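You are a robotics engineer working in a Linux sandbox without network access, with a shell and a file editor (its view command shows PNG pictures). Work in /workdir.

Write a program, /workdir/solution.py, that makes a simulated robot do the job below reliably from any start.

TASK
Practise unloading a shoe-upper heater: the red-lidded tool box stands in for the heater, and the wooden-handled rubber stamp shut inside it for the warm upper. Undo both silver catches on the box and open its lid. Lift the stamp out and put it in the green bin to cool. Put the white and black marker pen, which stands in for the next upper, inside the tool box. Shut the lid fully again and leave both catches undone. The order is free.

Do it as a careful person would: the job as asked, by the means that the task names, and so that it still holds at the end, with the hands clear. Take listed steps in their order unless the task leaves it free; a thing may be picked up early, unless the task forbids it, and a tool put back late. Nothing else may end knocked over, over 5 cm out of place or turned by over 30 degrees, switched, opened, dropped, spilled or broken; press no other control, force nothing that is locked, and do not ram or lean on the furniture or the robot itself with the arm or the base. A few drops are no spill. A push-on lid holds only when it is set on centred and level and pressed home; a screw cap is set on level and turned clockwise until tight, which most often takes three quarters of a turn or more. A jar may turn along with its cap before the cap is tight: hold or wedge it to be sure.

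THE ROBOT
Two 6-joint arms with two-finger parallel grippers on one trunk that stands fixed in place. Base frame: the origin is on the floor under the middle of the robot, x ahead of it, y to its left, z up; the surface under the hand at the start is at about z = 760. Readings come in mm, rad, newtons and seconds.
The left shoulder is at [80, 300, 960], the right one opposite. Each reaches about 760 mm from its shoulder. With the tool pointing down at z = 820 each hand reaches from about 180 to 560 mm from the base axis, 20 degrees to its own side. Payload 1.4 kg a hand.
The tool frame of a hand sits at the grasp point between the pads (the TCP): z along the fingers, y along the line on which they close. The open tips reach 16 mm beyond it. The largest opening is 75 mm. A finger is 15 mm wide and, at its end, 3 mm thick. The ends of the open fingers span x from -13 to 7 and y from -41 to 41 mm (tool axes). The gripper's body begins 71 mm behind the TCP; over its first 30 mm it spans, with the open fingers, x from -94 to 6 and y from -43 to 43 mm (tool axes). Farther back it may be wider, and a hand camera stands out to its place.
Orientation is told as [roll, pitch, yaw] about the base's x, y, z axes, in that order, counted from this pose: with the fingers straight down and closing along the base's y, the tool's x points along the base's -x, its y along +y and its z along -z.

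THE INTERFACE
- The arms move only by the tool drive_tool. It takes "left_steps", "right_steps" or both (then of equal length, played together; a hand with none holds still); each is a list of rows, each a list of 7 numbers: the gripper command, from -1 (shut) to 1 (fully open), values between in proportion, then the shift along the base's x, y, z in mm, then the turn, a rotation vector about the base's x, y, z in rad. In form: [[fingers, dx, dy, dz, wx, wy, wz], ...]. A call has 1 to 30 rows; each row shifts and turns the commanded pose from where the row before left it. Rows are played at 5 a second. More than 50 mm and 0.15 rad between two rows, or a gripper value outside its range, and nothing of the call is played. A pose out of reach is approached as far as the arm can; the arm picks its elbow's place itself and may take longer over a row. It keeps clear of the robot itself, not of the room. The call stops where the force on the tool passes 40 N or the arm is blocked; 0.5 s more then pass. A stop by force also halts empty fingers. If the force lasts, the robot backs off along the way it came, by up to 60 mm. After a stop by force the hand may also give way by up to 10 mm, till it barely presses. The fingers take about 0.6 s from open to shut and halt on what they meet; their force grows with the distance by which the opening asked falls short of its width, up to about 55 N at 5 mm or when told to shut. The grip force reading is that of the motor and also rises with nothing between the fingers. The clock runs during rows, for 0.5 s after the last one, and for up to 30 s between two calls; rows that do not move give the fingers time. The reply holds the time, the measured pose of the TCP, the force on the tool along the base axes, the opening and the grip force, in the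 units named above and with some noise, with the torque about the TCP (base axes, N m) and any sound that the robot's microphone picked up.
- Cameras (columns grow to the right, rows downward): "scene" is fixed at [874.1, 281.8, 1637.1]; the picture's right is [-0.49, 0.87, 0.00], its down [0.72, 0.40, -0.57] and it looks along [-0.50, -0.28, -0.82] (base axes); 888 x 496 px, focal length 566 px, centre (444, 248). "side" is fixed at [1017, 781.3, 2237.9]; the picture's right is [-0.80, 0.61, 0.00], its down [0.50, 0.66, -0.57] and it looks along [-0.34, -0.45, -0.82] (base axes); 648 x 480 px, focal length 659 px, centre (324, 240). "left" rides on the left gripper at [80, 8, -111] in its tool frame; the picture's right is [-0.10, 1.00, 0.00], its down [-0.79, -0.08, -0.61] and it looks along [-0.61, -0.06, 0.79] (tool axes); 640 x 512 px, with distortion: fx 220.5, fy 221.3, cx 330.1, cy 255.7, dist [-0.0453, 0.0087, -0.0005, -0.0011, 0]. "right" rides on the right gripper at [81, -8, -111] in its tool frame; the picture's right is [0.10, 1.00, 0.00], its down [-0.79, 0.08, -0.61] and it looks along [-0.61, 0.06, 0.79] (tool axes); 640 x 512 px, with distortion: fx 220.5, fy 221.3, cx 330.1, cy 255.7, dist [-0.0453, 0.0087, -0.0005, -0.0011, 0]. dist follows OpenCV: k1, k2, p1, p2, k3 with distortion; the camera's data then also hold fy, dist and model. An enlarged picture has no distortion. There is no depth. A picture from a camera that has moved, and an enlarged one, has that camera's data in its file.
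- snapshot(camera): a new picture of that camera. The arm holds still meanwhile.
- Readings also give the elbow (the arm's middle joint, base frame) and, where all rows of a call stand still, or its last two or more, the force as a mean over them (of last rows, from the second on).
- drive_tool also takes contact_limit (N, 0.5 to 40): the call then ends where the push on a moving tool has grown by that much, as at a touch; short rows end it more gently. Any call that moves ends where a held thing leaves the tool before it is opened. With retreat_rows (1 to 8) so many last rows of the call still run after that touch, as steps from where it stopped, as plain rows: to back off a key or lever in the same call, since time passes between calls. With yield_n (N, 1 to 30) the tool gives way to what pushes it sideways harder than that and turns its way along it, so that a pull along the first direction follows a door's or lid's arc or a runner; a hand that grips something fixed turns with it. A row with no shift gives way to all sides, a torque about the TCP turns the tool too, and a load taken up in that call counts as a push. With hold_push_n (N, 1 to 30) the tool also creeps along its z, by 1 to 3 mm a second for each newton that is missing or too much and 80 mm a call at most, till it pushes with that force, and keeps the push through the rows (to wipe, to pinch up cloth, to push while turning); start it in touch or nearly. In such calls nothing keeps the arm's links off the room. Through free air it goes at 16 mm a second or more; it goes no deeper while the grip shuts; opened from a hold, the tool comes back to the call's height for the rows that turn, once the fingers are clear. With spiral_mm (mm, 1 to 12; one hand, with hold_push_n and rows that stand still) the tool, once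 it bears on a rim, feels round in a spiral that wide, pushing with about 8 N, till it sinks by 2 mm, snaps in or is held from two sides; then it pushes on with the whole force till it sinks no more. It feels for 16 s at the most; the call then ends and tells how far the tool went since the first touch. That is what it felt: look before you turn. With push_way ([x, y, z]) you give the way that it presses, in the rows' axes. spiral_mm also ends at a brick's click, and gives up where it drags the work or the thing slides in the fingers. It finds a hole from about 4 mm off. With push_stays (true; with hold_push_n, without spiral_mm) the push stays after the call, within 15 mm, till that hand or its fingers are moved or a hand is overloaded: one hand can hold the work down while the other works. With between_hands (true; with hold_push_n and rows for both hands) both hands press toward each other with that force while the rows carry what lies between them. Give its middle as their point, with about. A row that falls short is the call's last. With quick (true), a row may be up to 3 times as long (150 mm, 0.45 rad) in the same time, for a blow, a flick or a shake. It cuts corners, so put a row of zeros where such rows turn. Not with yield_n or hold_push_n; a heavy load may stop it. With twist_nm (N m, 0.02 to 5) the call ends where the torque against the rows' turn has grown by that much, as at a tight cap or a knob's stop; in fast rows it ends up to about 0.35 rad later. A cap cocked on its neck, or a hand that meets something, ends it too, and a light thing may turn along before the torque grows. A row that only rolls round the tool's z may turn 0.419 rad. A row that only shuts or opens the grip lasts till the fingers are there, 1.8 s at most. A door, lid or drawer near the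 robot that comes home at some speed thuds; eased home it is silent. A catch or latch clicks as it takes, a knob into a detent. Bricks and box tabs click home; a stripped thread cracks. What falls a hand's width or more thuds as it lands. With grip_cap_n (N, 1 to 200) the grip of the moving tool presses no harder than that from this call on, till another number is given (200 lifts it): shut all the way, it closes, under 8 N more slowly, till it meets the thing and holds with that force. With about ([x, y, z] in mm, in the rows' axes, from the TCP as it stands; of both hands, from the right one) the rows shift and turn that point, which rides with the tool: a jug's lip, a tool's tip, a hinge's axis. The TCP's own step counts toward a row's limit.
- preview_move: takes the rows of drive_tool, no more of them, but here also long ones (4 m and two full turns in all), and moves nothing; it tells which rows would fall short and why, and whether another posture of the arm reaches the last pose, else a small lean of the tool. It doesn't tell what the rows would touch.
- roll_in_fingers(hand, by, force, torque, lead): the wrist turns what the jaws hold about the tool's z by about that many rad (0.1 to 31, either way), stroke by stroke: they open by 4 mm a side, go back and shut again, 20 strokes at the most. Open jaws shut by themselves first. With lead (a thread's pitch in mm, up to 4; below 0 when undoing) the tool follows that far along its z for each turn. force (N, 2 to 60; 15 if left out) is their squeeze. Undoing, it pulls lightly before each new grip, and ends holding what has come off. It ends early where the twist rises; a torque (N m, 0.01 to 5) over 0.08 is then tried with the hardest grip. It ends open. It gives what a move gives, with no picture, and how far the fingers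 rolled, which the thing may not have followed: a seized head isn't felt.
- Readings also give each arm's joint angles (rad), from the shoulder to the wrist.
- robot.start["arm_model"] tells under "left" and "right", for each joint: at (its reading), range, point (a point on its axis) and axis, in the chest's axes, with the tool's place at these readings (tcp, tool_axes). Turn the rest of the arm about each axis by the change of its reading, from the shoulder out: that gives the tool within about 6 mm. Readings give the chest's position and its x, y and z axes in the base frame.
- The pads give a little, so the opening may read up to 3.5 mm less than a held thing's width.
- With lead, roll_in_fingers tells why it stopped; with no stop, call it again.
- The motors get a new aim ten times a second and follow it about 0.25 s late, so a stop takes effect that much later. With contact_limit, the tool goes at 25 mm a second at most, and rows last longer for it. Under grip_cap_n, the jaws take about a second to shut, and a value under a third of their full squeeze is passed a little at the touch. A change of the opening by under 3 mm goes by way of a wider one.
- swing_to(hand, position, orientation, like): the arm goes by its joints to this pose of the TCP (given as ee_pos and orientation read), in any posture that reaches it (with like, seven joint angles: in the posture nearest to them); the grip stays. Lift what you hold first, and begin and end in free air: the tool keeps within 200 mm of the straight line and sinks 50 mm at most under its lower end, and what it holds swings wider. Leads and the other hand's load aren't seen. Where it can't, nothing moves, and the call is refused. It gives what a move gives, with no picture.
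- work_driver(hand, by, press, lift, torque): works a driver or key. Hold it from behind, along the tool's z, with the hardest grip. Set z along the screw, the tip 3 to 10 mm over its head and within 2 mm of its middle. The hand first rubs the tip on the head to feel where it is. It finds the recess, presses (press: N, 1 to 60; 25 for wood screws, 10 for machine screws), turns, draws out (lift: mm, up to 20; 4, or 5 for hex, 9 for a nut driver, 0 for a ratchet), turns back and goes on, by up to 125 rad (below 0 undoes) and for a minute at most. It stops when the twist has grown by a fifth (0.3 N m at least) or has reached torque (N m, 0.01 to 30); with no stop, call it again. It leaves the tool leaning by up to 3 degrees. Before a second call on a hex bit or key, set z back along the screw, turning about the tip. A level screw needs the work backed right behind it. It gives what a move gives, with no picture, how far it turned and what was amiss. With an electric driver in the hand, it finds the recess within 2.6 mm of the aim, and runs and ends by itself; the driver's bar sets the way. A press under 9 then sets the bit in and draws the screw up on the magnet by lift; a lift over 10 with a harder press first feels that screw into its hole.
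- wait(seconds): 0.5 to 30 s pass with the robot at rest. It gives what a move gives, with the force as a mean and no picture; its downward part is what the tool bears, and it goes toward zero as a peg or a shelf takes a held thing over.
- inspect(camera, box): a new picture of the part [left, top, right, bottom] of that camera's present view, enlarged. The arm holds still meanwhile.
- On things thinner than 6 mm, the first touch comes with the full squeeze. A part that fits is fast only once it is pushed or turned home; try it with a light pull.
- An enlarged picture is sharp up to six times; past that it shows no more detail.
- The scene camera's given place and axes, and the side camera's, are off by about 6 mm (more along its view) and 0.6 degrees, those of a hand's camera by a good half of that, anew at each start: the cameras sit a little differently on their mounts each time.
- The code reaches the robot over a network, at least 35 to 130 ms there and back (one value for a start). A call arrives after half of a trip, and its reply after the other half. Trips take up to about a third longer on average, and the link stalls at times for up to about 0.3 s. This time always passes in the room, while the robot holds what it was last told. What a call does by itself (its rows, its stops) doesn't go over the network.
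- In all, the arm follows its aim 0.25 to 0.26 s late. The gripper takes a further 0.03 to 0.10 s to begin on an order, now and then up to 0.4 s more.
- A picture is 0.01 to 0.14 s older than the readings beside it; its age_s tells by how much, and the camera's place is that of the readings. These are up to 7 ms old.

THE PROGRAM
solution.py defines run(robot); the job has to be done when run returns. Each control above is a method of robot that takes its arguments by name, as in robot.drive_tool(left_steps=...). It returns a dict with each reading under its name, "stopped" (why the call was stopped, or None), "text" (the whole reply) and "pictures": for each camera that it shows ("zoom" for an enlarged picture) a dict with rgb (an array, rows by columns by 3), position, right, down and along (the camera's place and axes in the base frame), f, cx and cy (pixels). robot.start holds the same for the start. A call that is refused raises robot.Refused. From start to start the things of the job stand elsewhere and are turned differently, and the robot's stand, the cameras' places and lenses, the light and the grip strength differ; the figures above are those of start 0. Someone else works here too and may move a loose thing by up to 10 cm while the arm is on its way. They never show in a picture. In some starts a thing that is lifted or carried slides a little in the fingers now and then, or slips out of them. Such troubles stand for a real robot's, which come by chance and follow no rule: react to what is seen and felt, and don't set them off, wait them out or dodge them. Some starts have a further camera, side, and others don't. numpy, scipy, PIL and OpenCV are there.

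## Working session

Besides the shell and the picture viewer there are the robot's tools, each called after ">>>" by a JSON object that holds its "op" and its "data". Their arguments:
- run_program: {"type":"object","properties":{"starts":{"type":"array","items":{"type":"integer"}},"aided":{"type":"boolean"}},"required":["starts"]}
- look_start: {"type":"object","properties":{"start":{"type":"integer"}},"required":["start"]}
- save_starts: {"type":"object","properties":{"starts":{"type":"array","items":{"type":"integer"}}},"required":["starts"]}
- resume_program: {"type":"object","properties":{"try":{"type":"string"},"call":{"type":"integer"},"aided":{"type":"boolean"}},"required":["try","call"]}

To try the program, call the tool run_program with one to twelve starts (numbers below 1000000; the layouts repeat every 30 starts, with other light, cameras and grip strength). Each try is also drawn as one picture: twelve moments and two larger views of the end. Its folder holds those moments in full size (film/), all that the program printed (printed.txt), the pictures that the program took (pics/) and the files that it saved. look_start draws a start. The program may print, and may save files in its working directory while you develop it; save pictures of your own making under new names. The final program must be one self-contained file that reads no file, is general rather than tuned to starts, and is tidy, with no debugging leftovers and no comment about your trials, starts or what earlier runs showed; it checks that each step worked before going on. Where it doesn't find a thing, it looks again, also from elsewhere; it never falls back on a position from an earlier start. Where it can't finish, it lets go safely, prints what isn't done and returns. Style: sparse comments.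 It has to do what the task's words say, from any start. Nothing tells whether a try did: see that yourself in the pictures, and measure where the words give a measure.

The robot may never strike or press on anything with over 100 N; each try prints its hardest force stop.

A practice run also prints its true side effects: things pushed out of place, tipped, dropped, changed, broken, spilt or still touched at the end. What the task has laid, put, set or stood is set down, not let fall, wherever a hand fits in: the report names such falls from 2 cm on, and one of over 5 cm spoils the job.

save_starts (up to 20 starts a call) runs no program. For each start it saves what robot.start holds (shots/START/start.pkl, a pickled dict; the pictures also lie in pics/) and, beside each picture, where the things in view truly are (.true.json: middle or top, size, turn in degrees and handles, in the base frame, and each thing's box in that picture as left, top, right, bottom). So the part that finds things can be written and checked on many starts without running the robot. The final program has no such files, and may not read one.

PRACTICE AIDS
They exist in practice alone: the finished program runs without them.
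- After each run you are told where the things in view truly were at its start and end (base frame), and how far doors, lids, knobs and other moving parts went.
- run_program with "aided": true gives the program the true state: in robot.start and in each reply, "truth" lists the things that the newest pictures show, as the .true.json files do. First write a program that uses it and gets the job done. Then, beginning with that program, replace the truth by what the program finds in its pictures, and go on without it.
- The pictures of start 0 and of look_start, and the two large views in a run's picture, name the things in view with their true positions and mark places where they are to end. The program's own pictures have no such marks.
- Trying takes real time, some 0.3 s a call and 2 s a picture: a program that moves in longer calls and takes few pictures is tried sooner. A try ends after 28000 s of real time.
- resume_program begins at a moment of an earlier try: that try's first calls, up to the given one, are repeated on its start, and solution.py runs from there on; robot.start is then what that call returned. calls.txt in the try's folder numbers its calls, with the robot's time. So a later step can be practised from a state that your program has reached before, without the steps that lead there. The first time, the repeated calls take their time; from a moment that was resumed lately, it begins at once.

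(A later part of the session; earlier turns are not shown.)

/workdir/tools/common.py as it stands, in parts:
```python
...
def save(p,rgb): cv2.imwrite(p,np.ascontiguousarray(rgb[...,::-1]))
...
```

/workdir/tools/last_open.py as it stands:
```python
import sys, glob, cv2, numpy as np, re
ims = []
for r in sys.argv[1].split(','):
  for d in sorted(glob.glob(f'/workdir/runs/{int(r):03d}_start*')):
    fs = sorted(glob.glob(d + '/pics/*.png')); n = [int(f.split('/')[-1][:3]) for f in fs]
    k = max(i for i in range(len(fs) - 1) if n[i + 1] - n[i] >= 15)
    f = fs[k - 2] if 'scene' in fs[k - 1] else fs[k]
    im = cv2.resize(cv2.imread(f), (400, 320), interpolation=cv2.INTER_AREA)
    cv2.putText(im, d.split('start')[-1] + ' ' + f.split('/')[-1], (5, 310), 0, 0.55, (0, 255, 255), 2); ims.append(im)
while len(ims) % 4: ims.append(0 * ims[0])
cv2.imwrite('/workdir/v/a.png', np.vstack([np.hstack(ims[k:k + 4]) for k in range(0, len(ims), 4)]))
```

View /workdir/v/b.png

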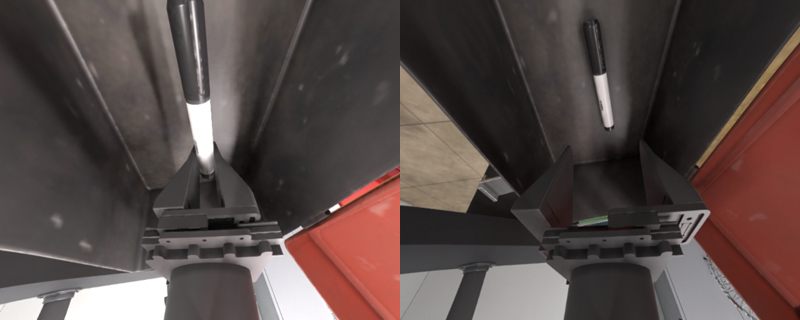

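>>> {"op": "run_program", "data": {"starts": [3015,3016,3017,3019,3021,3022,3023,3025,3028,3029]}}

```text
start 3015: the program ran to its end; ended at 423 s after 248 calls; force stops 0; side effects: none; picture: runs/059_start3015/film.png
truly, at the start (base frame, mm): left tool box catch middle [610.0, 185.0, 880.0], turned to 0.1 degrees (shut 0.0, open 80.0); right tool box catch middle [451.0, 27.0, 880.0], turned to 0.1 degrees (shut 0.0, open 80.0); tool box lid middle [610.0, 26.0, 927.0], turned to -0.0 degrees (shut 0.0, open 105.0); counting bin middle [315.0, -126.0, 795.0], turned 156.0 degrees; marker pen middle [590.0, -262.0, 769.0], turned 70.0 degrees; tool box middle [610.0, 27.0, 821.0], turned -135.0 degrees; ink pad middle [474.0, -403.0, 768.0], turned -135.0 degrees; paper packing slip middle [196.0, -245.0, 760.0], its own corners [[208.0, -155.0, 761.0], [107.0, -264.0, 760.0], [184.0, -335.0, 760.0], [285.0, -227.0, 761.0]], 100% lying open; battery fan speed dial middle [617.0, -504.0, 807.0], turned to 0.0 degrees (shut 0.0, open 120.0); battery fan middle [611.0, -574.0, 959.0], turned 175.0 degrees; battery fan vanes middle [615.0, -533.0, 1025.0], turned to 0.0 degrees (shut 0.0, open 180.0); reject bin middle [767.0, -449.0, 805.0], turned -135.0 degrees; small washer middle [823.0, -338.0, 765.0], turned -113.0 degrees
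truly, at the end (base frame, mm): left tool box catch middle [600.0, 196.0, 854.0], turned to 80.0 degrees (shut 0.0, open 80.0); right tool box catch middle [439.0, 41.0, 854.0], turned to 80.0 degrees (shut 0.0, open 80.0); tool box lid middle [607.0, 28.0, 927.0], turned to -0.0 degrees (shut 0.0, open 105.0); rubber stamp middle [309.0, -138.0, 803.0], turned -89.0 degrees; counting bin middle [315.0, -126.0, 795.0], turned 156.0 degrees; tool box middle [607.0, 28.0, 821.0], turned -136.0 degrees; battery fan vanes middle [615.0, -533.0, 1025.0], turned to 0.0 degrees (shut 0.0, open 180.0); ink pad middle [474.0, -403.0, 768.0], turned -135.0 degrees; paper packing slip middle [196.0, -245.0, 760.0], its own corners [[208.0, -155.0, 761.0], [107.0, -264.0, 760.0], [184.0, -335.0, 760.0], [285.0, -227.0, 761.0]], 100% lying open; battery fan middle [611.0, -574.0, 959.0], turned 175.0 degrees; battery fan speed dial middle [617.0, -504.0, 807.0], turned to 0.0 degrees (shut 0.0, open 120.0)
truly, parts that move: left tool box catch turns from 0 (shut) to 80 (open) degrees: 0.1 at the start, -0 to 80 on the way, 80 at the end; right tool box catch turns from 0 (shut) to 80 (open) degrees: 0.1 at the start, 0 to 80 on the way, 80 at the end; tool box lid turns from 0 (shut) to 105 (open) degrees: -0 at the start, -0 to 105 on the way, -0 at the end; battery fan speed dial turns from 0 (shut) to 120 (open) degrees: 0 at the start, 0 to 0 on the way, 0 at the end; battery fan vanes turns from 0 (shut) to 180 (open) degrees: 0 at the start, 0 to 0 on the way, 0 at the end

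start 3016: the program ran to its end; ended at 432 s after 254 calls; force stops 0; side effects: none; picture: runs/059_start3016/film.png
truly, at the start (base frame, mm): left tool box catch middle [539.0, 185.0, 880.0], turned to 0.1 degrees (shut 0.0, open 80.0); right tool box catch middle [381.0, 27.0, 880.0], turned to 0.1 degrees (shut 0.0, open 80.0); tool box lid middle [539.0, 26.0, 927.0], turned to -0.0 degrees (shut 0.0, open 105.0); counting bin middle [279.0, -191.0, 795.0], turned -132.0 degrees; marker pen middle [495.0, -296.0, 769.0], turned -112.0 degrees; tool box middle [539.0, 27.0, 821.0], turned -135.0 degrees; ink pad middle [403.0, -403.0, 768.0], turned -135.0 degrees; battery fan speed dial middle [547.0, -504.0, 807.0], turned to 0.0 degrees (shut 0.0, open 120.0); paper packing slip middle [125.0, -245.0, 760.0], its own corners [[137.0, -155.0, 761.0], [36.0, -264.0, 760.0], [113.0, -335.0, 760.0], [214.0, -227.0, 761.0]], 100% lying open; battery fan middle [541.0, -574.0, 959.0], turned 175.0 degrees; battery fan vanes middle [544.0, -533.0, 1025.0], turned to 0.0 degrees (shut 0.0, open 180.0); reject bin middle [697.0, -449.0, 805.0], turned -135.0 degrees; rusty small nut middle [693.0, -474.0, 769.0], turned -90.0 degrees; small washer middle [743.0, -309.0, 765.0], turned -106.0 degrees; small washer middle [753.0, -338.0, 765.0], turned -113.0 degrees; small washer middle [755.0, -289.0, 766.0], turned -81.0 degrees
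truly, at the end (base frame, mm): left tool box catch middle [524.0, 199.0, 854.0], turned to 80.0 degrees (shut 0.0, open 80.0); right tool box catch middle [367.0, 39.0, 854.0], turned to 80.0 degrees (shut 0.0, open 80.0); tool box lid middle [535.0, 31.0, 927.0], turned to -0.0 degrees (shut 0.0, open 105.0); rubber stamp middle [272.0, -196.0, 803.0], turned -67.0 degrees; counting bin middle [279.0, -191.0, 795.0], turned -132.0 degrees; tool box middle [535.0, 31.0, 821.0], turned -134.0 degrees; battery fan vanes middle [544.0, -533.0, 1025.0], turned to 0.0 degrees (shut 0.0, open 180.0); ink pad middle [403.0, -403.0, 768.0], turned -135.0 degrees; battery fan middle [541.0, -574.0, 959.0], turned 175.0 degrees; battery fan speed dial middle [547.0, -504.0, 807.0], turned to 0.0 degrees (shut 0.0, open 120.0); paper packing slip middle [125.0, -245.0, 760.0], its own corners [[137.0, -155.0, 761.0], [36.0, -264.0, 760.0], [113.0, -335.0, 760.0], [214.0, -227.0, 761.0]], 100% lying open
truly, parts that move: left tool box catch turns from 0 (shut) to 80 (open) degrees: 0.1 at the start, 0 to 80 on the way, 80 at the end; right tool box catch turns from 0 (shut) to 80 (open) degrees: 0.1 at the start, -0 to 80 on the way, 80 at the end; tool box lid turns from 0 (shut) to 105 (open) degrees: -0 at the start, -0 to 105 on the way, -0 at the end; battery fan speed dial turns from 0 (shut) to 120 (open) degrees: 0 at the start, 0 to 0 on the way, 0 at the end; battery fan vanes turns from 0 (shut) to 180 (open) degrees: 0 at the start, 0 to 0 on the way, 0 at the end

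start 3017: the program ran to its end; ended at 450 s after 265 calls; force stops 0; side effects: none; picture: runs/059_start3017/film.png
truly, at the start (base frame, mm): left tool box catch middle [574.0, 150.0, 880.0], turned to 0.1 degrees (shut 0.0, open 80.0); right tool box catch middle [416.0, -9.0, 880.0], turned to 0.1 degrees (shut 0.0, open 80.0); tool box lid middle [575.0, -9.0, 927.0], turned to -0.0 degrees (shut 0.0, open 105.0); counting bin middle [294.0, -153.0, 795.0], turned -120.0 degrees; marker pen middle [499.0, -320.0, 769.0], turned 167.0 degrees; tool box middle [575.0, -9.0, 821.0], turned -135.0 degrees; ink pad middle [438.0, -438.0, 768.0], turned -135.0 degrees; paper packing slip middle [161.0, -281.0, 760.0], its own corners [[173.0, -191.0, 761.0], [72.0, -299.0, 760.0], [148.0, -371.0, 760.0], [249.0, -262.0, 761.0]], 100% lying open; battery fan speed dial middle [582.0, -540.0, 807.0], turned to 0.0 degrees (shut 0.0, open 120.0); battery fan vanes middle [579.0, -568.0, 1025.0], turned to 0.0 degrees (shut 0.0, open 180.0); battery fan middle [576.0, -609.0, 959.0], turned 175.0 degrees; reject bin middle [732.0, -484.0, 805.0], turned -135.0 degrees; rusty small nut middle [728.0, -509.0, 769.0], turned -90.0 degrees
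truly, at the end (base frame, mm): left tool box catch middle [563.0, 169.0, 854.0], turned to 80.0 degrees (shut 0.0, open 80.0); right tool box catch middle [397.0, 19.0, 854.0], turned to 80.0 degrees (shut 0.0, open 80.0); tool box lid middle [564.0, 1.0, 927.0], turned to -0.0 degrees (shut 0.0, open 105.0); rubber stamp middle [289.0, -153.0, 803.0], turned -30.0 degrees; counting bin middle [294.0, -153.0, 795.0], turned -120.0 degrees; tool box middle [564.0, 1.0, 821.0], turned -138.0 degrees; battery fan vanes middle [579.0, -568.0, 1025.0], turned to 0.0 degrees (shut 0.0, open 180.0); ink pad middle [438.0, -438.0, 768.0], turned -135.0 degrees; paper packing slip middle [161.0, -281.0, 760.0], its own corners [[173.0, -191.0, 761.0], [72.0, -299.0, 760.0], [148.0, -371.0, 760.0], [249.0, -262.0, 761.0]], 100% lying open; battery fan middle [576.0, -609.0, 959.0], turned 175.0 degrees; battery fan speed dial middle [582.0, -540.0, 807.0], turned to 0.0 degrees (shut 0.0, open 120.0)
truly, parts that move: left tool box catch turns from 0 (shut) to 80 (open) degrees: 0.1 at the start, 0 to 80 on the way, 80 at the end; right tool box catch turns from 0 (shut) to 80 (open) degrees: 0.1 at the start, 0 to 80 on the way, 80 at the end; tool box lid turns from 0 (shut) to 105 (open) degrees: -0 at the start, -0 to 105 on the way, -0 at the end; battery fan speed dial turns from 0 (shut) to 120 (open) degrees: 0 at the start, 0 to 0 on the way, 0 at the end; battery fan vanes turns from 0 (shut) to 180 (open) degrees: 0 at the start, 0 to 0 on the way, 0 at the end

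start 3019: the program ran to its end; ended at 535 s after 304 calls; force stops 0; side effects: none; picture: runs/059_start3019/film.png
truly, at the start (base frame, mm): left tool box catch middle [610.0, 256.0, 880.0], turned to 0.1 degrees (shut 0.0, open 80.0); right tool box catch middle [451.0, 97.0, 880.0], turned to 0.1 degrees (shut 0.0, open 80.0); tool box lid middle [610.0, 97.0, 927.0], turned to -0.0 degrees (shut 0.0, open 105.0); rubber stamp middle [576.0, 60.0, 803.0], turned -135.0 degrees; counting bin middle [411.0, -110.0, 795.0], turned -132.0 degrees; marker pen middle [626.0, -182.0, 769.0], turned -5.0 degrees; tool box middle [610.0, 97.0, 821.0], turned -135.0 degrees; ink pad middle [474.0, -332.0, 768.0], turned -135.0 degrees; paper packing slip middle [196.0, -175.0, 760.0], its own corners [[208.0, -85.0, 761.0], [107.0, -193.0, 760.0], [184.0, -265.0, 760.0], [285.0, -156.0, 761.0]], 100% lying open; battery fan speed dial middle [617.0, -433.0, 807.0], turned to 0.0 degrees (shut 0.0, open 120.0); battery fan middle [611.0, -503.0, 959.0], turned 175.0 degrees; battery fan vanes middle [615.0, -462.0, 1025.0], turned to 0.0 degrees (shut 0.0, open 180.0); reject bin middle [767.0, -378.0, 805.0], turned -135.0 degrees; rusty small nut middle [764.0, -403.0, 769.0], turned -90.0 degrees; rusty lock nut middle [781.0, -364.0, 770.0], turned -115.0 degrees; small washer middle [823.0, -267.0, 765.0], turned -113.0 degrees
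truly, at the end (base frame, mm): left tool box catch middle [596.0, 269.0, 854.0], turned to 80.0 degrees (shut 0.0, open 80.0); right tool box catch middle [437.0, 111.0, 854.0], turned to 80.0 degrees (shut 0.0, open 80.0); tool box lid middle [605.0, 101.0, 927.0], turned to -0.0 degrees (shut 0.0, open 105.0); rubber stamp middle [411.0, -111.0, 803.0], turned -160.0 degrees; counting bin middle [411.0, -110.0, 795.0], turned -132.0 degrees; tool box middle [604.0, 101.0, 821.0], turned -135.0 degrees; battery fan vanes middle [615.0, -462.0, 1025.0], turned to 0.0 degrees (shut 0.0, open 180.0); ink pad middle [474.0, -332.0, 768.0], turned -135.0 degrees; battery fan middle [611.0, -503.0, 959.0], turned 175.0 degrees; paper packing slip middle [196.0, -175.0, 760.0], its own corners [[208.0, -85.0, 761.0], [107.0, -193.0, 760.0], [184.0, -265.0, 760.0], [285.0, -156.0, 761.0]], 100% lying open; battery fan speed dial middle [617.0, -433.0, 807.0], turned to 0.0 degrees (shut 0.0, open 120.0)
truly, parts that move: left tool box catch turns from 0 (shut) to 80 (open) degrees: 0.1 at the start, 0 to 80 on the way, 80 at the end; right tool box catch turns from 0 (shut) to 80 (open) degrees: 0.1 at the start, 0 to 80 on the way, 80 at the end; tool box lid turns from 0 (shut) to 105 (open) degrees: -0 at the start, -0 to 105 on the way, -0 at the end; battery fan speed dial turns from 0 (shut) to 120 (open) degrees: 0 at the start, 0 to 0 on the way, 0 at the end; battery fan vanes turns from 0 (shut) to 180 (open) degrees: 0 at the start, 0 to 0 on the way, 0 at the end

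start 3021: the program ran to its end; ended at 409 s after 259 calls; force stops 0; side effects: none; picture: runs/059_start3021/film.png
truly, at the start (base frame, mm): left tool box catch middle [574.0, 291.0, 880.0], turned to 0.1 degrees (shut 0.0, open 80.0); right tool box catch middle [416.0, 133.0, 880.0], turned to 0.1 degrees (shut 0.0, open 80.0); tool box lid middle [575.0, 132.0, 927.0], turned to -0.0 degrees (shut 0.0, open 105.0); rubber stamp middle [541.0, 95.0, 803.0], turned -135.0 degrees; counting bin middle [336.0, -152.0, 795.0], turned 124.0 degrees; marker pen middle [517.0, -173.0, 769.0], turned 32.0 degrees; tool box middle [575.0, 133.0, 821.0], turned -135.0 degrees; ink pad middle [438.0, -297.0, 768.0], turned -135.0 degrees; battery fan speed dial middle [582.0, -398.0, 807.0], turned to 0.0 degrees (shut 0.0, open 120.0); battery fan middle [576.0, -468.0, 959.0], turned 175.0 degrees; battery fan vanes middle [579.0, -427.0, 1025.0], turned to 0.0 degrees (shut 0.0, open 180.0); paper packing slip middle [161.0, -139.0, 760.0], its own corners [[173.0, -49.0, 761.0], [72.0, -158.0, 760.0], [148.0, -229.0, 760.0], [249.0, -121.0, 761.0]], 100% lying open; reject bin middle [732.0, -343.0, 805.0], turned -135.0 degrees; small washer middle [778.0, -202.0, 765.0], turned -106.0 degrees; small washer middle [788.0, -232.0, 765.0], turned -113.0 degrees; small washer middle [807.0, -221.0, 766.0], turned -105.0 degrees
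truly, at the end (base frame, mm): left tool box catch middle [554.0, 308.0, 854.0], turned to 80.0 degrees (shut 0.0, open 80.0); right tool box catch middle [398.0, 148.0, 854.0], turned to 80.0 degrees (shut 0.0, open 80.0); tool box lid middle [566.0, 140.0, 927.0], turned to -0.0 degrees (shut 0.0, open 105.0); rubber stamp middle [337.0, -147.0, 803.0], turned -175.0 degrees; counting bin middle [336.0, -152.0, 795.0], turned 124.0 degrees; tool box middle [565.0, 140.0, 821.0], turned -134.0 degrees; battery fan vanes middle [579.0, -427.0, 1025.0], turned to 0.0 degrees (shut 0.0, open 180.0); battery fan middle [576.0, -468.0, 959.0], turned 175.0 degrees; ink pad middle [438.0, -297.0, 768.0], turned -135.0 degrees; battery fan speed dial middle [582.0, -398.0, 807.0], turned to 0.0 degrees (shut 0.0, open 120.0); paper packing slip middle [161.0, -139.0, 760.0], its own corners [[173.0, -49.0, 761.0], [72.0, -158.0, 760.0], [148.0, -229.0, 760.0], [249.0, -121.0, 761.0]], 100% lying open
truly, parts that move: left tool box catch turns from 0 (shut) to 80 (open) degrees: 0.1 at the start, 0 to 80 on the way, 80 at the end; right tool box catch turns from 0 (shut) to 80 (open) degrees: 0.1 at the start, 0 to 80 on the way, 80 at the end; tool box lid turns from 0 (shut) to 105 (open) degrees: -0 at the start, -0 to 105 on the way, -0 at the end; battery fan speed dial turns from 0 (shut) to 120 (open) degrees: 0 at the start, 0 to 0 on the way, 0 at the end; battery fan vanes turns from 0 (shut) to 180 (open) degrees: 0 at the start, 0 to 0 on the way, 0 at the end

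start 3022: the program ran to its end; ended at 434 s after 268 calls; force stops 0; side effects: none; picture: runs/059_start3022/film.png
truly, at the start (base frame, mm): left tool box catch middle [574.0, 291.0, 880.0], turned to 0.1 degrees (shut 0.0, open 80.0); right tool box catch middle [416.0, 133.0, 880.0], turned to 0.1 degrees (shut 0.0, open 80.0); tool box lid middle [575.0, 132.0, 927.0], turned to -0.0 degrees (shut 0.0, open 105.0); rubber stamp middle [541.0, 95.0, 803.0], turned -135.0 degrees; counting bin middle [353.0, -97.0, 795.0], turned 52.0 degrees; marker pen middle [562.0, -165.0, 769.0], turned -122.0 degrees; tool box middle [575.0, 133.0, 821.0], turned -135.0 degrees; ink pad middle [438.0, -297.0, 768.0], turned -135.0 degrees; battery fan speed dial middle [582.0, -398.0, 807.0], turned to 0.0 degrees (shut 0.0, open 120.0); battery fan middle [576.0, -468.0, 959.0], turned 175.0 degrees; battery fan vanes middle [579.0, -427.0, 1025.0], turned to 0.0 degrees (shut 0.0, open 180.0); paper packing slip middle [161.0, -139.0, 760.0], its own corners [[173.0, -49.0, 761.0], [72.0, -158.0, 760.0], [148.0, -229.0, 760.0], [249.0, -121.0, 761.0]], 100% lying open; reject bin middle [732.0, -343.0, 805.0], turned -135.0 degrees; rusty small nut middle [728.0, -368.0, 769.0], turned -90.0 degrees; small washer middle [778.0, -202.0, 765.0], turned -106.0 degrees; small washer middle [788.0, -232.0, 765.0], turned -113.0 degrees
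truly, at the end (base frame, mm): left tool box catch middle [557.0, 307.0, 854.0], turned to 80.0 degrees (shut 0.0, open 80.0); right tool box catch middle [399.0, 148.0, 854.0], turned to 80.0 degrees (shut 0.0, open 80.0); tool box lid middle [567.0, 139.0, 927.0], turned to -0.0 degrees (shut 0.0, open 105.0); rubber stamp middle [352.0, -98.0, 803.0], turned -160.0 degrees; counting bin middle [353.0, -97.0, 795.0], turned 52.0 degrees; tool box middle [567.0, 140.0, 821.0], turned -135.0 degrees; battery fan vanes middle [579.0, -427.0, 1025.0], turned to 0.0 degrees (shut 0.0, open 180.0); ink pad middle [438.0, -297.0, 768.0], turned -135.0 degrees; battery fan middle [576.0, -468.0, 959.0], turned 175.0 degrees; battery fan speed dial middle [582.0, -398.0, 807.0], turned to 0.0 degrees (shut 0.0, open 120.0); paper packing slip middle [161.0, -139.0, 760.0], its own corners [[173.0, -49.0, 761.0], [72.0, -158.0, 760.0], [148.0, -229.0, 760.0], [249.0, -121.0, 761.0]], 100% lying open
truly, parts that move: left tool box catch turns from 0 (shut) to 80 (open) degrees: 0.1 at the start, 0 to 80 on the way, 80 at the end; right tool box catch turns from 0 (shut) to 80 (open) degrees: 0.1 at the start, 0 to 80 on the way, 80 at the end; tool box lid turns from 0 (shut) to 105 (open) degrees: -0 at the start, -0 to 105 on the way, -0 at the end; battery fan speed dial turns from 0 (shut) to 120 (open) degrees: 0 at the start, 0 to 0 on the way, 0 at the end; battery fan vanes turns from 0 (shut) to 180 (open) degrees: 0 at the start, 0 to 0 on the way, 0 at the end

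start 3023: the program ran to its end; ended at 409 s after 261 calls; force stops 0; side effects: none; picture: runs/059_start3023/film.png
truly, at the start (base frame, mm): left tool box catch middle [610.0, 256.0, 880.0], turned to 0.1 degrees (shut 0.0, open 80.0); right tool box catch middle [451.0, 97.0, 880.0], turned to 0.1 degrees (shut 0.0, open 80.0); tool box lid middle [610.0, 97.0, 927.0], turned to -0.0 degrees (shut 0.0, open 105.0); rubber stamp middle [576.0, 60.0, 803.0], turned -135.0 degrees; counting bin middle [345.0, -59.0, 795.0], turned -58.0 degrees; marker pen middle [514.0, -203.0, 769.0], turned -35.0 degrees; tool box middle [610.0, 97.0, 821.0], turned -135.0 degrees; ink pad middle [474.0, -332.0, 768.0], turned -135.0 degrees; paper packing slip middle [196.0, -175.0, 760.0], its own corners [[208.0, -85.0, 761.0], [107.0, -193.0, 760.0], [184.0, -265.0, 760.0], [285.0, -156.0, 761.0]], 100% lying open; battery fan speed dial middle [617.0, -433.0, 807.0], turned to 0.0 degrees (shut 0.0, open 120.0); battery fan middle [611.0, -503.0, 959.0], turned 175.0 degrees; battery fan vanes middle [615.0, -462.0, 1025.0], turned to 0.0 degrees (shut 0.0, open 180.0); reject bin middle [767.0, -378.0, 805.0], turned -135.0 degrees; rusty small nut middle [764.0, -403.0, 769.0], turned -90.0 degrees; small washer middle [823.0, -267.0, 765.0], turned -113.0 degrees
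truly, at the end (base frame, mm): left tool box catch middle [600.0, 265.0, 854.0], turned to 80.0 degrees (shut 0.0, open 80.0); right tool box catch middle [442.0, 106.0, 854.0], turned to 80.0 degrees (shut 0.0, open 80.0); tool box lid middle [611.0, 97.0, 927.0], turned to -0.0 degrees (shut 0.0, open 105.0); rubber stamp middle [345.0, -62.0, 803.0], turned -155.0 degrees; counting bin middle [345.0, -59.0, 795.0], turned -58.0 degrees; tool box middle [610.0, 98.0, 821.0], turned -135.0 degrees; battery fan vanes middle [615.0, -462.0, 1025.0], turned to 0.0 degrees (shut 0.0, open 180.0); ink pad middle [474.0, -332.0, 768.0], turned -135.0 degrees; battery fan middle [611.0, -503.0, 959.0], turned 175.0 degrees; paper packing slip middle [196.0, -175.0, 760.0], its own corners [[208.0, -85.0, 761.0], [107.0, -193.0, 760.0], [184.0, -265.0, 760.0], [285.0, -156.0, 761.0]], 100% lying open; battery fan speed dial middle [617.0, -433.0, 807.0], turned to 0.0 degrees (shut 0.0, open 120.0)
truly, parts that move: left tool box catch turns from 0 (shut) to 80 (open) degrees: 0.1 at the start, 0 to 80 on the way, 80 at the end; right tool box catch turns from 0 (shut) to 80 (open) degrees: 0.1 at the start, 0 to 80 on the way, 80 at the end; tool box lid turns from 0 (shut) to 105 (open) degrees: -0 at the start, -0 to 105 on the way, -0 at the end; battery fan speed dial turns from 0 (shut) to 120 (open) degrees: 0 at the start, 0 to 0 on the way, 0 at the end; battery fan vanes turns from 0 (shut) to 180 (open) degrees: 0 at the start, 0 to 0 on the way, 0 at the end

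start 3025: the program ran to its end; ended at 420 s after 256 calls; force stops 0; side effects: none; picture: runs/059_start3025/film.png
truly, at the start (base frame, mm): left tool box catch middle [574.0, 220.0, 880.0], turned to 0.1 degrees (shut 0.0, open 80.0); right tool box catch middle [416.0, 62.0, 880.0], turned to 0.1 degrees (shut 0.0, open 80.0); tool box lid middle [575.0, 62.0, 927.0], turned to -0.0 degrees (shut 0.0, open 105.0); rubber stamp middle [541.0, 25.0, 803.0], turned -135.0 degrees; counting bin middle [342.0, -166.0, 795.0], turned -131.0 degrees; marker pen middle [477.0, -256.0, 769.0], turned -70.0 degrees; tool box middle [575.0, 62.0, 821.0], turned -135.0 degrees; ink pad middle [438.0, -368.0, 768.0], turned -135.0 degrees; battery fan speed dial middle [582.0, -469.0, 807.0], turned to 0.0 degrees (shut 0.0, open 120.0); paper packing slip middle [161.0, -210.0, 760.0], its own corners [[173.0, -120.0, 761.0], [72.0, -228.0, 760.0], [148.0, -300.0, 760.0], [249.0, -192.0, 761.0]], 100% lying open; battery fan middle [576.0, -539.0, 959.0], turned 175.0 degrees; battery fan vanes middle [579.0, -497.0, 1025.0], turned to 0.0 degrees (shut 0.0, open 180.0); reject bin middle [732.0, -414.0, 805.0], turned -135.0 degrees; rusty small nut middle [728.0, -438.0, 769.0], turned -90.0 degrees; rusty lock nut middle [746.0, -400.0, 770.0], turned -115.0 degrees; small washer middle [788.0, -302.0, 765.0], turned -113.0 degrees
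truly, at the end (base frame, mm): left tool box catch middle [556.0, 237.0, 854.0], turned to 80.0 degrees (shut 0.0, open 80.0); right tool box catch middle [395.0, 81.0, 854.0], turned to 80.0 degrees (shut 0.0, open 80.0); tool box lid middle [562.0, 69.0, 927.0], turned to -0.0 degrees (shut 0.0, open 105.0); rubber stamp middle [340.0, -168.0, 803.0], turned -149.0 degrees; counting bin middle [342.0, -166.0, 795.0], turned -131.0 degrees; tool box middle [562.0, 69.0, 821.0], turned -136.0 degrees; battery fan vanes middle [579.0, -497.0, 1025.0], turned to 0.0 degrees (shut 0.0, open 180.0); ink pad middle [438.0, -368.0, 768.0], turned -135.0 degrees; battery fan middle [576.0, -539.0, 959.0], turned 175.0 degrees; battery fan speed dial middle [582.0, -469.0, 807.0], turned to 0.0 degrees (shut 0.0, open 120.0); paper packing slip middle [161.0, -210.0, 760.0], its own corners [[173.0, -120.0, 761.0], [72.0, -228.0, 760.0], [148.0, -300.0, 760.0], [249.0, -192.0, 761.0]], 100% lying open
truly, parts that move: left tool box catch turns from 0 (shut) to 80 (open) degrees: 0.1 at the start, 0 to 80 on the way, 80 at the end; right tool box catch turns from 0 (shut) to 80 (open) degrees: 0.1 at the start, 0 to 80 on the way, 80 at the end; tool box lid turns from 0 (shut) to 105 (open) degrees: -0 at the start, -0 to 105 on the way, -0 at the end; battery fan speed dial turns from 0 (shut) to 120 (open) degrees: 0 at the start, 0 to 0 on the way, 0 at the end; battery fan vanes turns from 0 (shut) to 180 (open) degrees: 0 at the start, 0 to 0 on the way, 0 at the end
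A step failed: the fingers don't hold the lid.

start 3028: the program ran to its end; ended at 535 s after 297 calls; force stops 0; side effects: none; picture: runs/059_start3028/film.png
truly, at the start (base frame, mm): left tool box catch middle [574.0, 150.0, 880.0], turned to 0.1 degrees (shut 0.0, open 80.0); right tool box catch middle [416.0, -9.0, 880.0], turned to 0.1 degrees (shut 0.0, open 80.0); tool box lid middle [575.0, -9.0, 927.0], turned to -0.0 degrees (shut 0.0, open 105.0); counting bin middle [292.0, -155.0, 795.0], turned 33.0 degrees; marker pen middle [597.0, -308.0, 769.0], turned 135.0 degrees; tool box middle [575.0, -9.0, 821.0], turned -135.0 degrees; ink pad middle [438.0, -438.0, 768.0], turned -135.0 degrees; paper packing slip middle [161.0, -281.0, 760.0], its own corners [[173.0, -191.0, 761.0], [72.0, -299.0, 760.0], [148.0, -371.0, 760.0], [249.0, -262.0, 761.0]], 100% lying open; battery fan speed dial middle [582.0, -540.0, 807.0], turned to 0.0 degrees (shut 0.0, open 120.0); battery fan vanes middle [579.0, -568.0, 1025.0], turned to 0.0 degrees (shut 0.0, open 180.0); battery fan middle [576.0, -609.0, 959.0], turned 175.0 degrees; reject bin middle [732.0, -484.0, 805.0], turned -135.0 degrees; small washer middle [807.0, -362.0, 766.0], turned -105.0 degrees; small washer middle [816.0, -382.0, 766.0], turned -84.0 degrees
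truly, at the end (base frame, mm): left tool box catch middle [562.0, 160.0, 854.0], turned to 80.0 degrees (shut 0.0, open 80.0); right tool box catch middle [403.0, 2.0, 854.0], turned to 80.0 degrees (shut 0.0, open 80.0); tool box lid middle [572.0, -8.0, 927.0], turned to -0.0 degrees (shut 0.0, open 105.0); rubber stamp middle [292.0, -161.0, 803.0], turned -139.0 degrees; counting bin middle [292.0, -155.0, 795.0], turned 33.0 degrees; tool box middle [571.0, -7.0, 821.0], turned -135.0 degrees; battery fan vanes middle [579.0, -568.0, 1025.0], turned to 0.0 degrees (shut 0.0, open 180.0); ink pad middle [438.0, -438.0, 768.0], turned -135.0 degrees; paper packing slip middle [161.0, -281.0, 760.0], its own corners [[173.0, -191.0, 761.0], [72.0, -299.0, 760.0], [148.0, -371.0, 760.0], [249.0, -262.0, 761.0]], 100% lying open; battery fan middle [576.0, -609.0, 959.0], turned 175.0 degrees; battery fan speed dial middle [582.0, -540.0, 807.0], turned to 0.0 degrees (shut 0.0, open 120.0)
truly, parts that move: left tool box catch turns from 0 (shut) to 80 (open) degrees: 0.1 at the start, 0 to 80 on the way, 80 at the end; right tool box catch turns from 0 (shut) to 80 (open) degrees: 0.1 at the start, 0 to 80 on the way, 80 at the end; tool box lid turns from 0 (shut) to 105 (open) degrees: -0 at the start, -0 to 105 on the way, -0 at the end; battery fan speed dial turns from 0 (shut) to 120 (open) degrees: 0 at the start, 0 to 0 on the way, 0 at the end; battery fan vanes turns from 0 (shut) to 180 (open) degrees: 0 at the start, 0 to 0 on the way, 0 at the end

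start 3029: the program ran to its end; ended at 457 s after 263 calls; force stops 0; side effects: none; picture: runs/059_start3029/film.png
truly, at the start (base frame, mm): left tool box catch middle [574.0, 220.0, 880.0], turned to 0.1 degrees (shut 0.0, open 80.0); right tool box catch middle [416.0, 62.0, 880.0], turned to 0.1 degrees (shut 0.0, open 80.0); tool box lid middle [575.0, 62.0, 927.0], turned to -0.0 degrees (shut 0.0, open 105.0); counting bin middle [334.0, -131.0, 795.0], turned -150.0 degrees; marker pen middle [552.0, -207.0, 769.0], turned 36.0 degrees; tool box middle [575.0, 62.0, 821.0], turned -135.0 degrees; ink pad middle [438.0, -368.0, 768.0], turned -135.0 degrees; battery fan speed dial middle [582.0, -469.0, 807.0], turned to 0.0 degrees (shut 0.0, open 120.0); paper packing slip middle [161.0, -210.0, 760.0], its own corners [[173.0, -120.0, 761.0], [72.0, -228.0, 760.0], [148.0, -300.0, 760.0], [249.0, -192.0, 761.0]], 100% lying open; battery fan middle [576.0, -539.0, 959.0], turned 175.0 degrees; battery fan vanes middle [579.0, -497.0, 1025.0], turned to 0.0 degrees (shut 0.0, open 180.0); reject bin middle [732.0, -414.0, 805.0], turned -135.0 degrees
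truly, at the end (base frame, mm): left tool box catch middle [561.0, 234.0, 854.0], turned to 80.0 degrees (shut 0.0, open 80.0); right tool box catch middle [401.0, 77.0, 854.0], turned to 80.0 degrees (shut 0.0, open 80.0); tool box lid middle [569.0, 66.0, 927.0], turned to -0.0 degrees (shut 0.0, open 105.0); rubber stamp middle [333.0, -130.0, 803.0], turned -163.0 degrees; counting bin middle [334.0, -131.0, 795.0], turned -150.0 degrees; tool box middle [569.0, 66.0, 821.0], turned -135.0 degrees; battery fan vanes middle [579.0, -497.0, 1025.0], turned to 0.0 degrees (shut 0.0, open 180.0); ink pad middle [438.0, -368.0, 768.0], turned -135.0 degrees; battery fan middle [576.0, -539.0, 959.0], turned 175.0 degrees; battery fan speed dial middle [582.0, -469.0, 807.0], turned to 0.0 degrees (shut 0.0, open 120.0); paper packing slip middle [161.0, -210.0, 760.0], its own corners [[173.0, -120.0, 761.0], [72.0, -228.0, 760.0], [148.0, -300.0, 760.0], [249.0, -192.0, 761.0]], 100% lying open
truly, parts that move: left tool box catch turns from 0 (shut) to 80 (open) degrees: 0.1 at the start, 0 to 80 on the way, 80 at the end; right tool box catch turns from 0 (shut) to 80 (open) degrees: 0.1 at the start, 0 to 80 on the way, 80 at the end; tool box lid turns from 0 (shut) to 105 (open) degrees: -0 at the start, -0 to 105 on the way, -0 at the end; battery fan speed dial turns from 0 (shut) to 120 (open) degrees: 0 at the start, 0 to 0 on the way, 0 at the end; battery fan vanes turns from 0 (shut) to 180 (open) degrees: 0 at the start, 0 to 0 on the way, 0 at the end
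A step failed: the fingers don't hold the lid.
```

```bash
cd /workdir; python3 tools/last_open.py 59; cmp solution.py final_v3.py && echo same
```

```text
same
```

View /workdir/v/a.png

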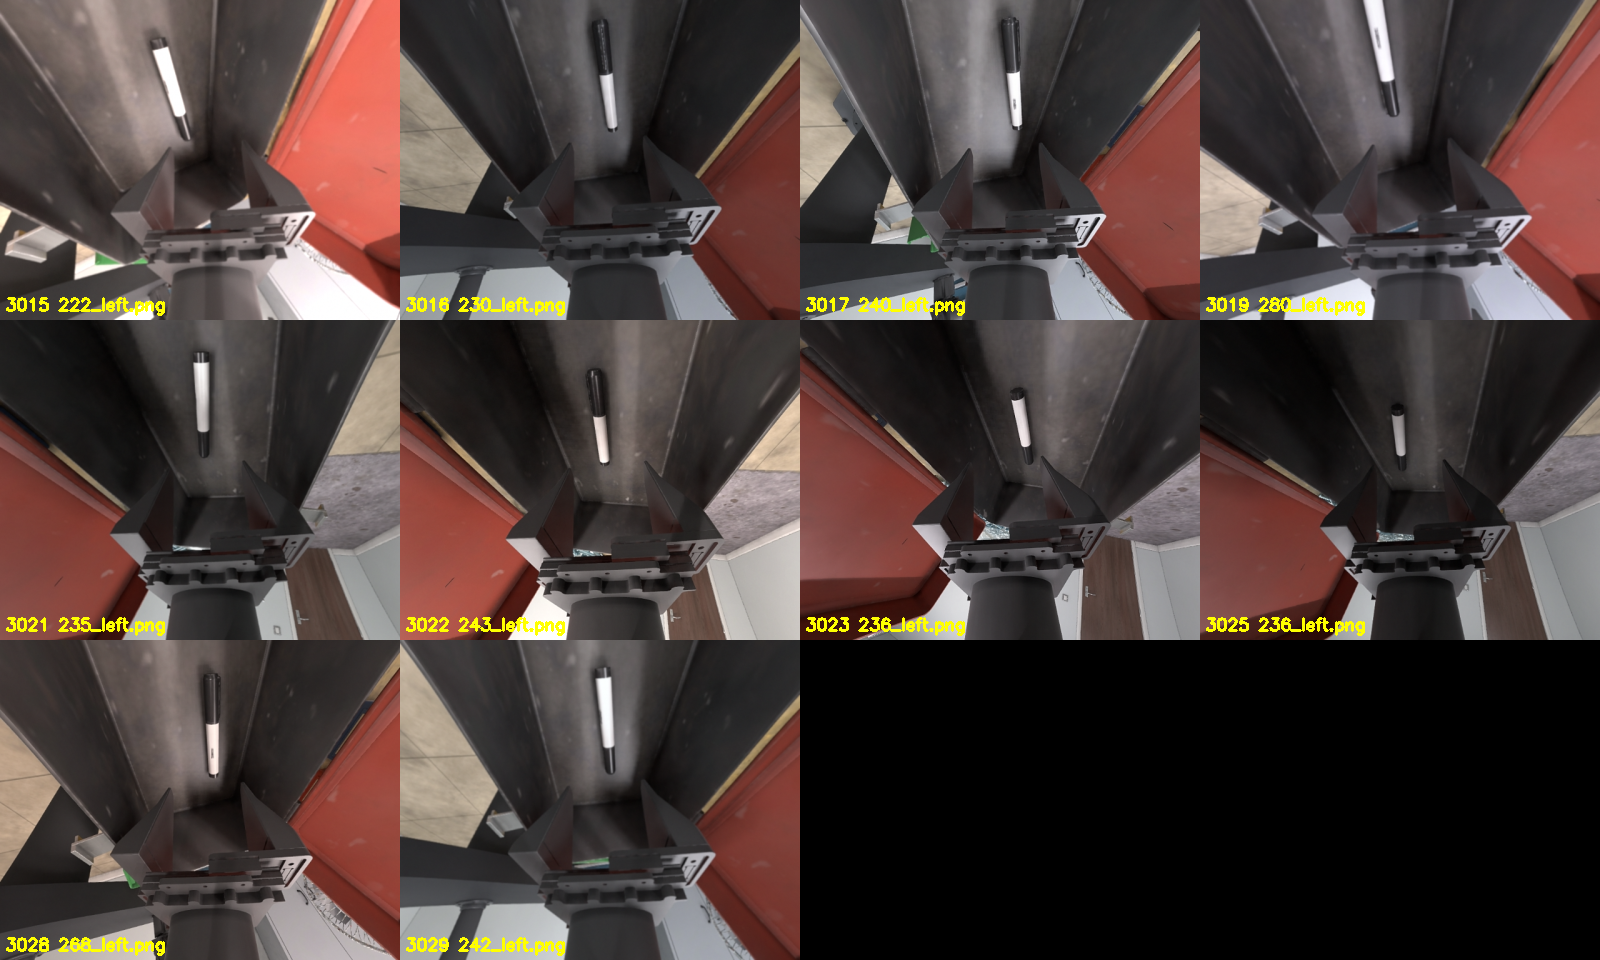

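```bash
cd /workdir && ls runs/059_start3025 runs/059_start3025/film; python3 - <<'E'
import re
for s in (3025,3029,3023):
    L=[l.split() for l in open(f'runs/059_start{s}/calls.txt') if l[0].isdigit()]
    out=[];t0=0
    for l in L:
        t=float(l[1]); out.append({'drive_tool':f'{t-t0:.1f}','snapshot':'S','wait':'w','swing_to':'SW'}.get(l[3],l[3])+('!' if len(l)>4 else '')); t0=t
    print(s,'open :',' '.join(out[72:118])); print(s,'shut :',' '.join(out[-58:-15]))
E
```

```text
runs/059_start3025:
calls.txt
film
film.png
pics
printed.txt
solution.py

runs/059_start3025/film:
00_0s.png
01_31s.png
02_63s.png
03_93s.png
04_127s.png
05_172s.png
06_213s.png
07_260s.png
08_336s.png
09_376s.png
10_403s.png
11_420s.png
3025 open : w S 1.7 4.7 S S w S 2.5 w S 2.1 0.8 2.0 1.0 1.8 1.9 2.6 3.0 2.2 2.1 1.8 2.8 1.2 1.6 2.3 1.2 1.4 1.4 3.2 1.3 S S w S 8.0 1.4 w S S 4.4 w S S 2.7 2.1
3025 shut : 1.2 0.8 1.5 2.8 1.4 w S S 6.9 w S 2.3 0.8 2.6 2.7 2.7 2.0 2.2 1.2 2.6 2.6 2.2 2.1 0.7 1.6 2.5 2.4 2.0 S w S 2.8 2.2 1.8 1.0 4.0 2.0 1.2 S S w S 4.8
3029 open : 2.1 w S 2.8 4.7 S S w S 2.2 w S 1.0 2.0 0.9 2.0 1.1 1.8 2.1 2.9 3.0 2.8 2.2 1.9 2.8 1.5 1.4 2.5 1.2 1.6 1.5 3.2 1.5 S S w S 9.0 1.5 w S S 10.5 1.8 w S
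3029 shut : 1.2 0.9 1.8 2.9 1.6 w S S 5.6 w S 2.1 0.9 2.5 2.4 2.1 2.0 2.2 1.3 2.6 2.7 2.7 2.1 0.8 1.7 2.4 2.5 2.0 S w S 2.7 2.3 1.8 1.1 3.9 2.2 1.3 S S w S 5.3
3023 open : S 2.1 4.7 S S w S 2.1 w S 0.8 0.8 0.8 1.9 0.8 2.0 0.9 1.8 2.0 2.9 2.9 2.7 2.1 1.6 2.8 1.1 1.6 2.1 1.2 1.2 2.3 2.4 1.4 2.7 1.2 2.6 1.3 S S w S 5.3 w S S 5.3
3023 shut : 1.4 2.8 1.9 w S S 6.8 w S 1.5 0.8 0.7 0.8 2.5 2.6 2.1 2.0 2.2 1.6 2.6 2.6 2.2 1.9 0.8 1.6 2.5 2.4 2.0 S w S 2.2 2.0 1.7 1.0 3.6 2.2 1.2 S S w S 4.8
```

```bash
cd /workdir && python3 - <<'E'
from PIL import Image, ImageDraw
import glob
o=Image.new('RGB',(1332,496))
for j,s in enumerate((3025,3029)):
    fs=sorted(glob.glob(f'runs/059_start{s}/pics/*_scene.png')); n=lambda f:int(f.split('/')[-1][:3])
    pick=[[f for f in fs if n(f)<110][-1],[f for f in fs if n(f)>=110][0],fs[-1]]
    for i,f in enumerate(pick):
        m=Image.open(f).convert('RGB').resize((444,248)); ImageDraw.Draw(m).text((4,4),f'{s} {n(f)}',fill='yellow'); o.paste(m,(444*i,248*j))
o.save('v/b.png')
E
grep -c "open(\|pickle\|truth" solution.py; grep -n "[^_a-z]open(" solution.py; grep -n "#" solution.py | cut -c1-150
```

```text
1
207:# The tool box's frame: on the bench under its middle, x to its right, y to its hinge.
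431:# The open left gripper's outline as its own camera sees it, in the tool frame; the right is its mirror image.
1189:# Places to look from and at, in the frame of the box as it was found.
1424:        with suppress(Trouble):  # the jolt of the snap can stop the arm
1549:            if rig.now[hand + "_grasp_force"] > 18:  # a wall that can't turn in the pinch shoves the box
```

View /workdir/v/b.png

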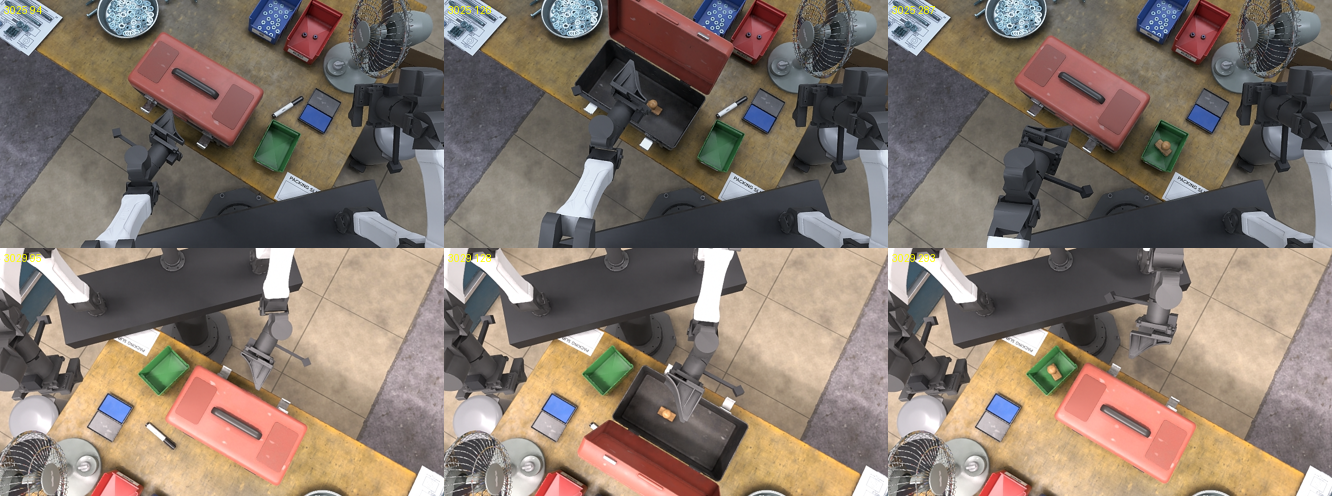

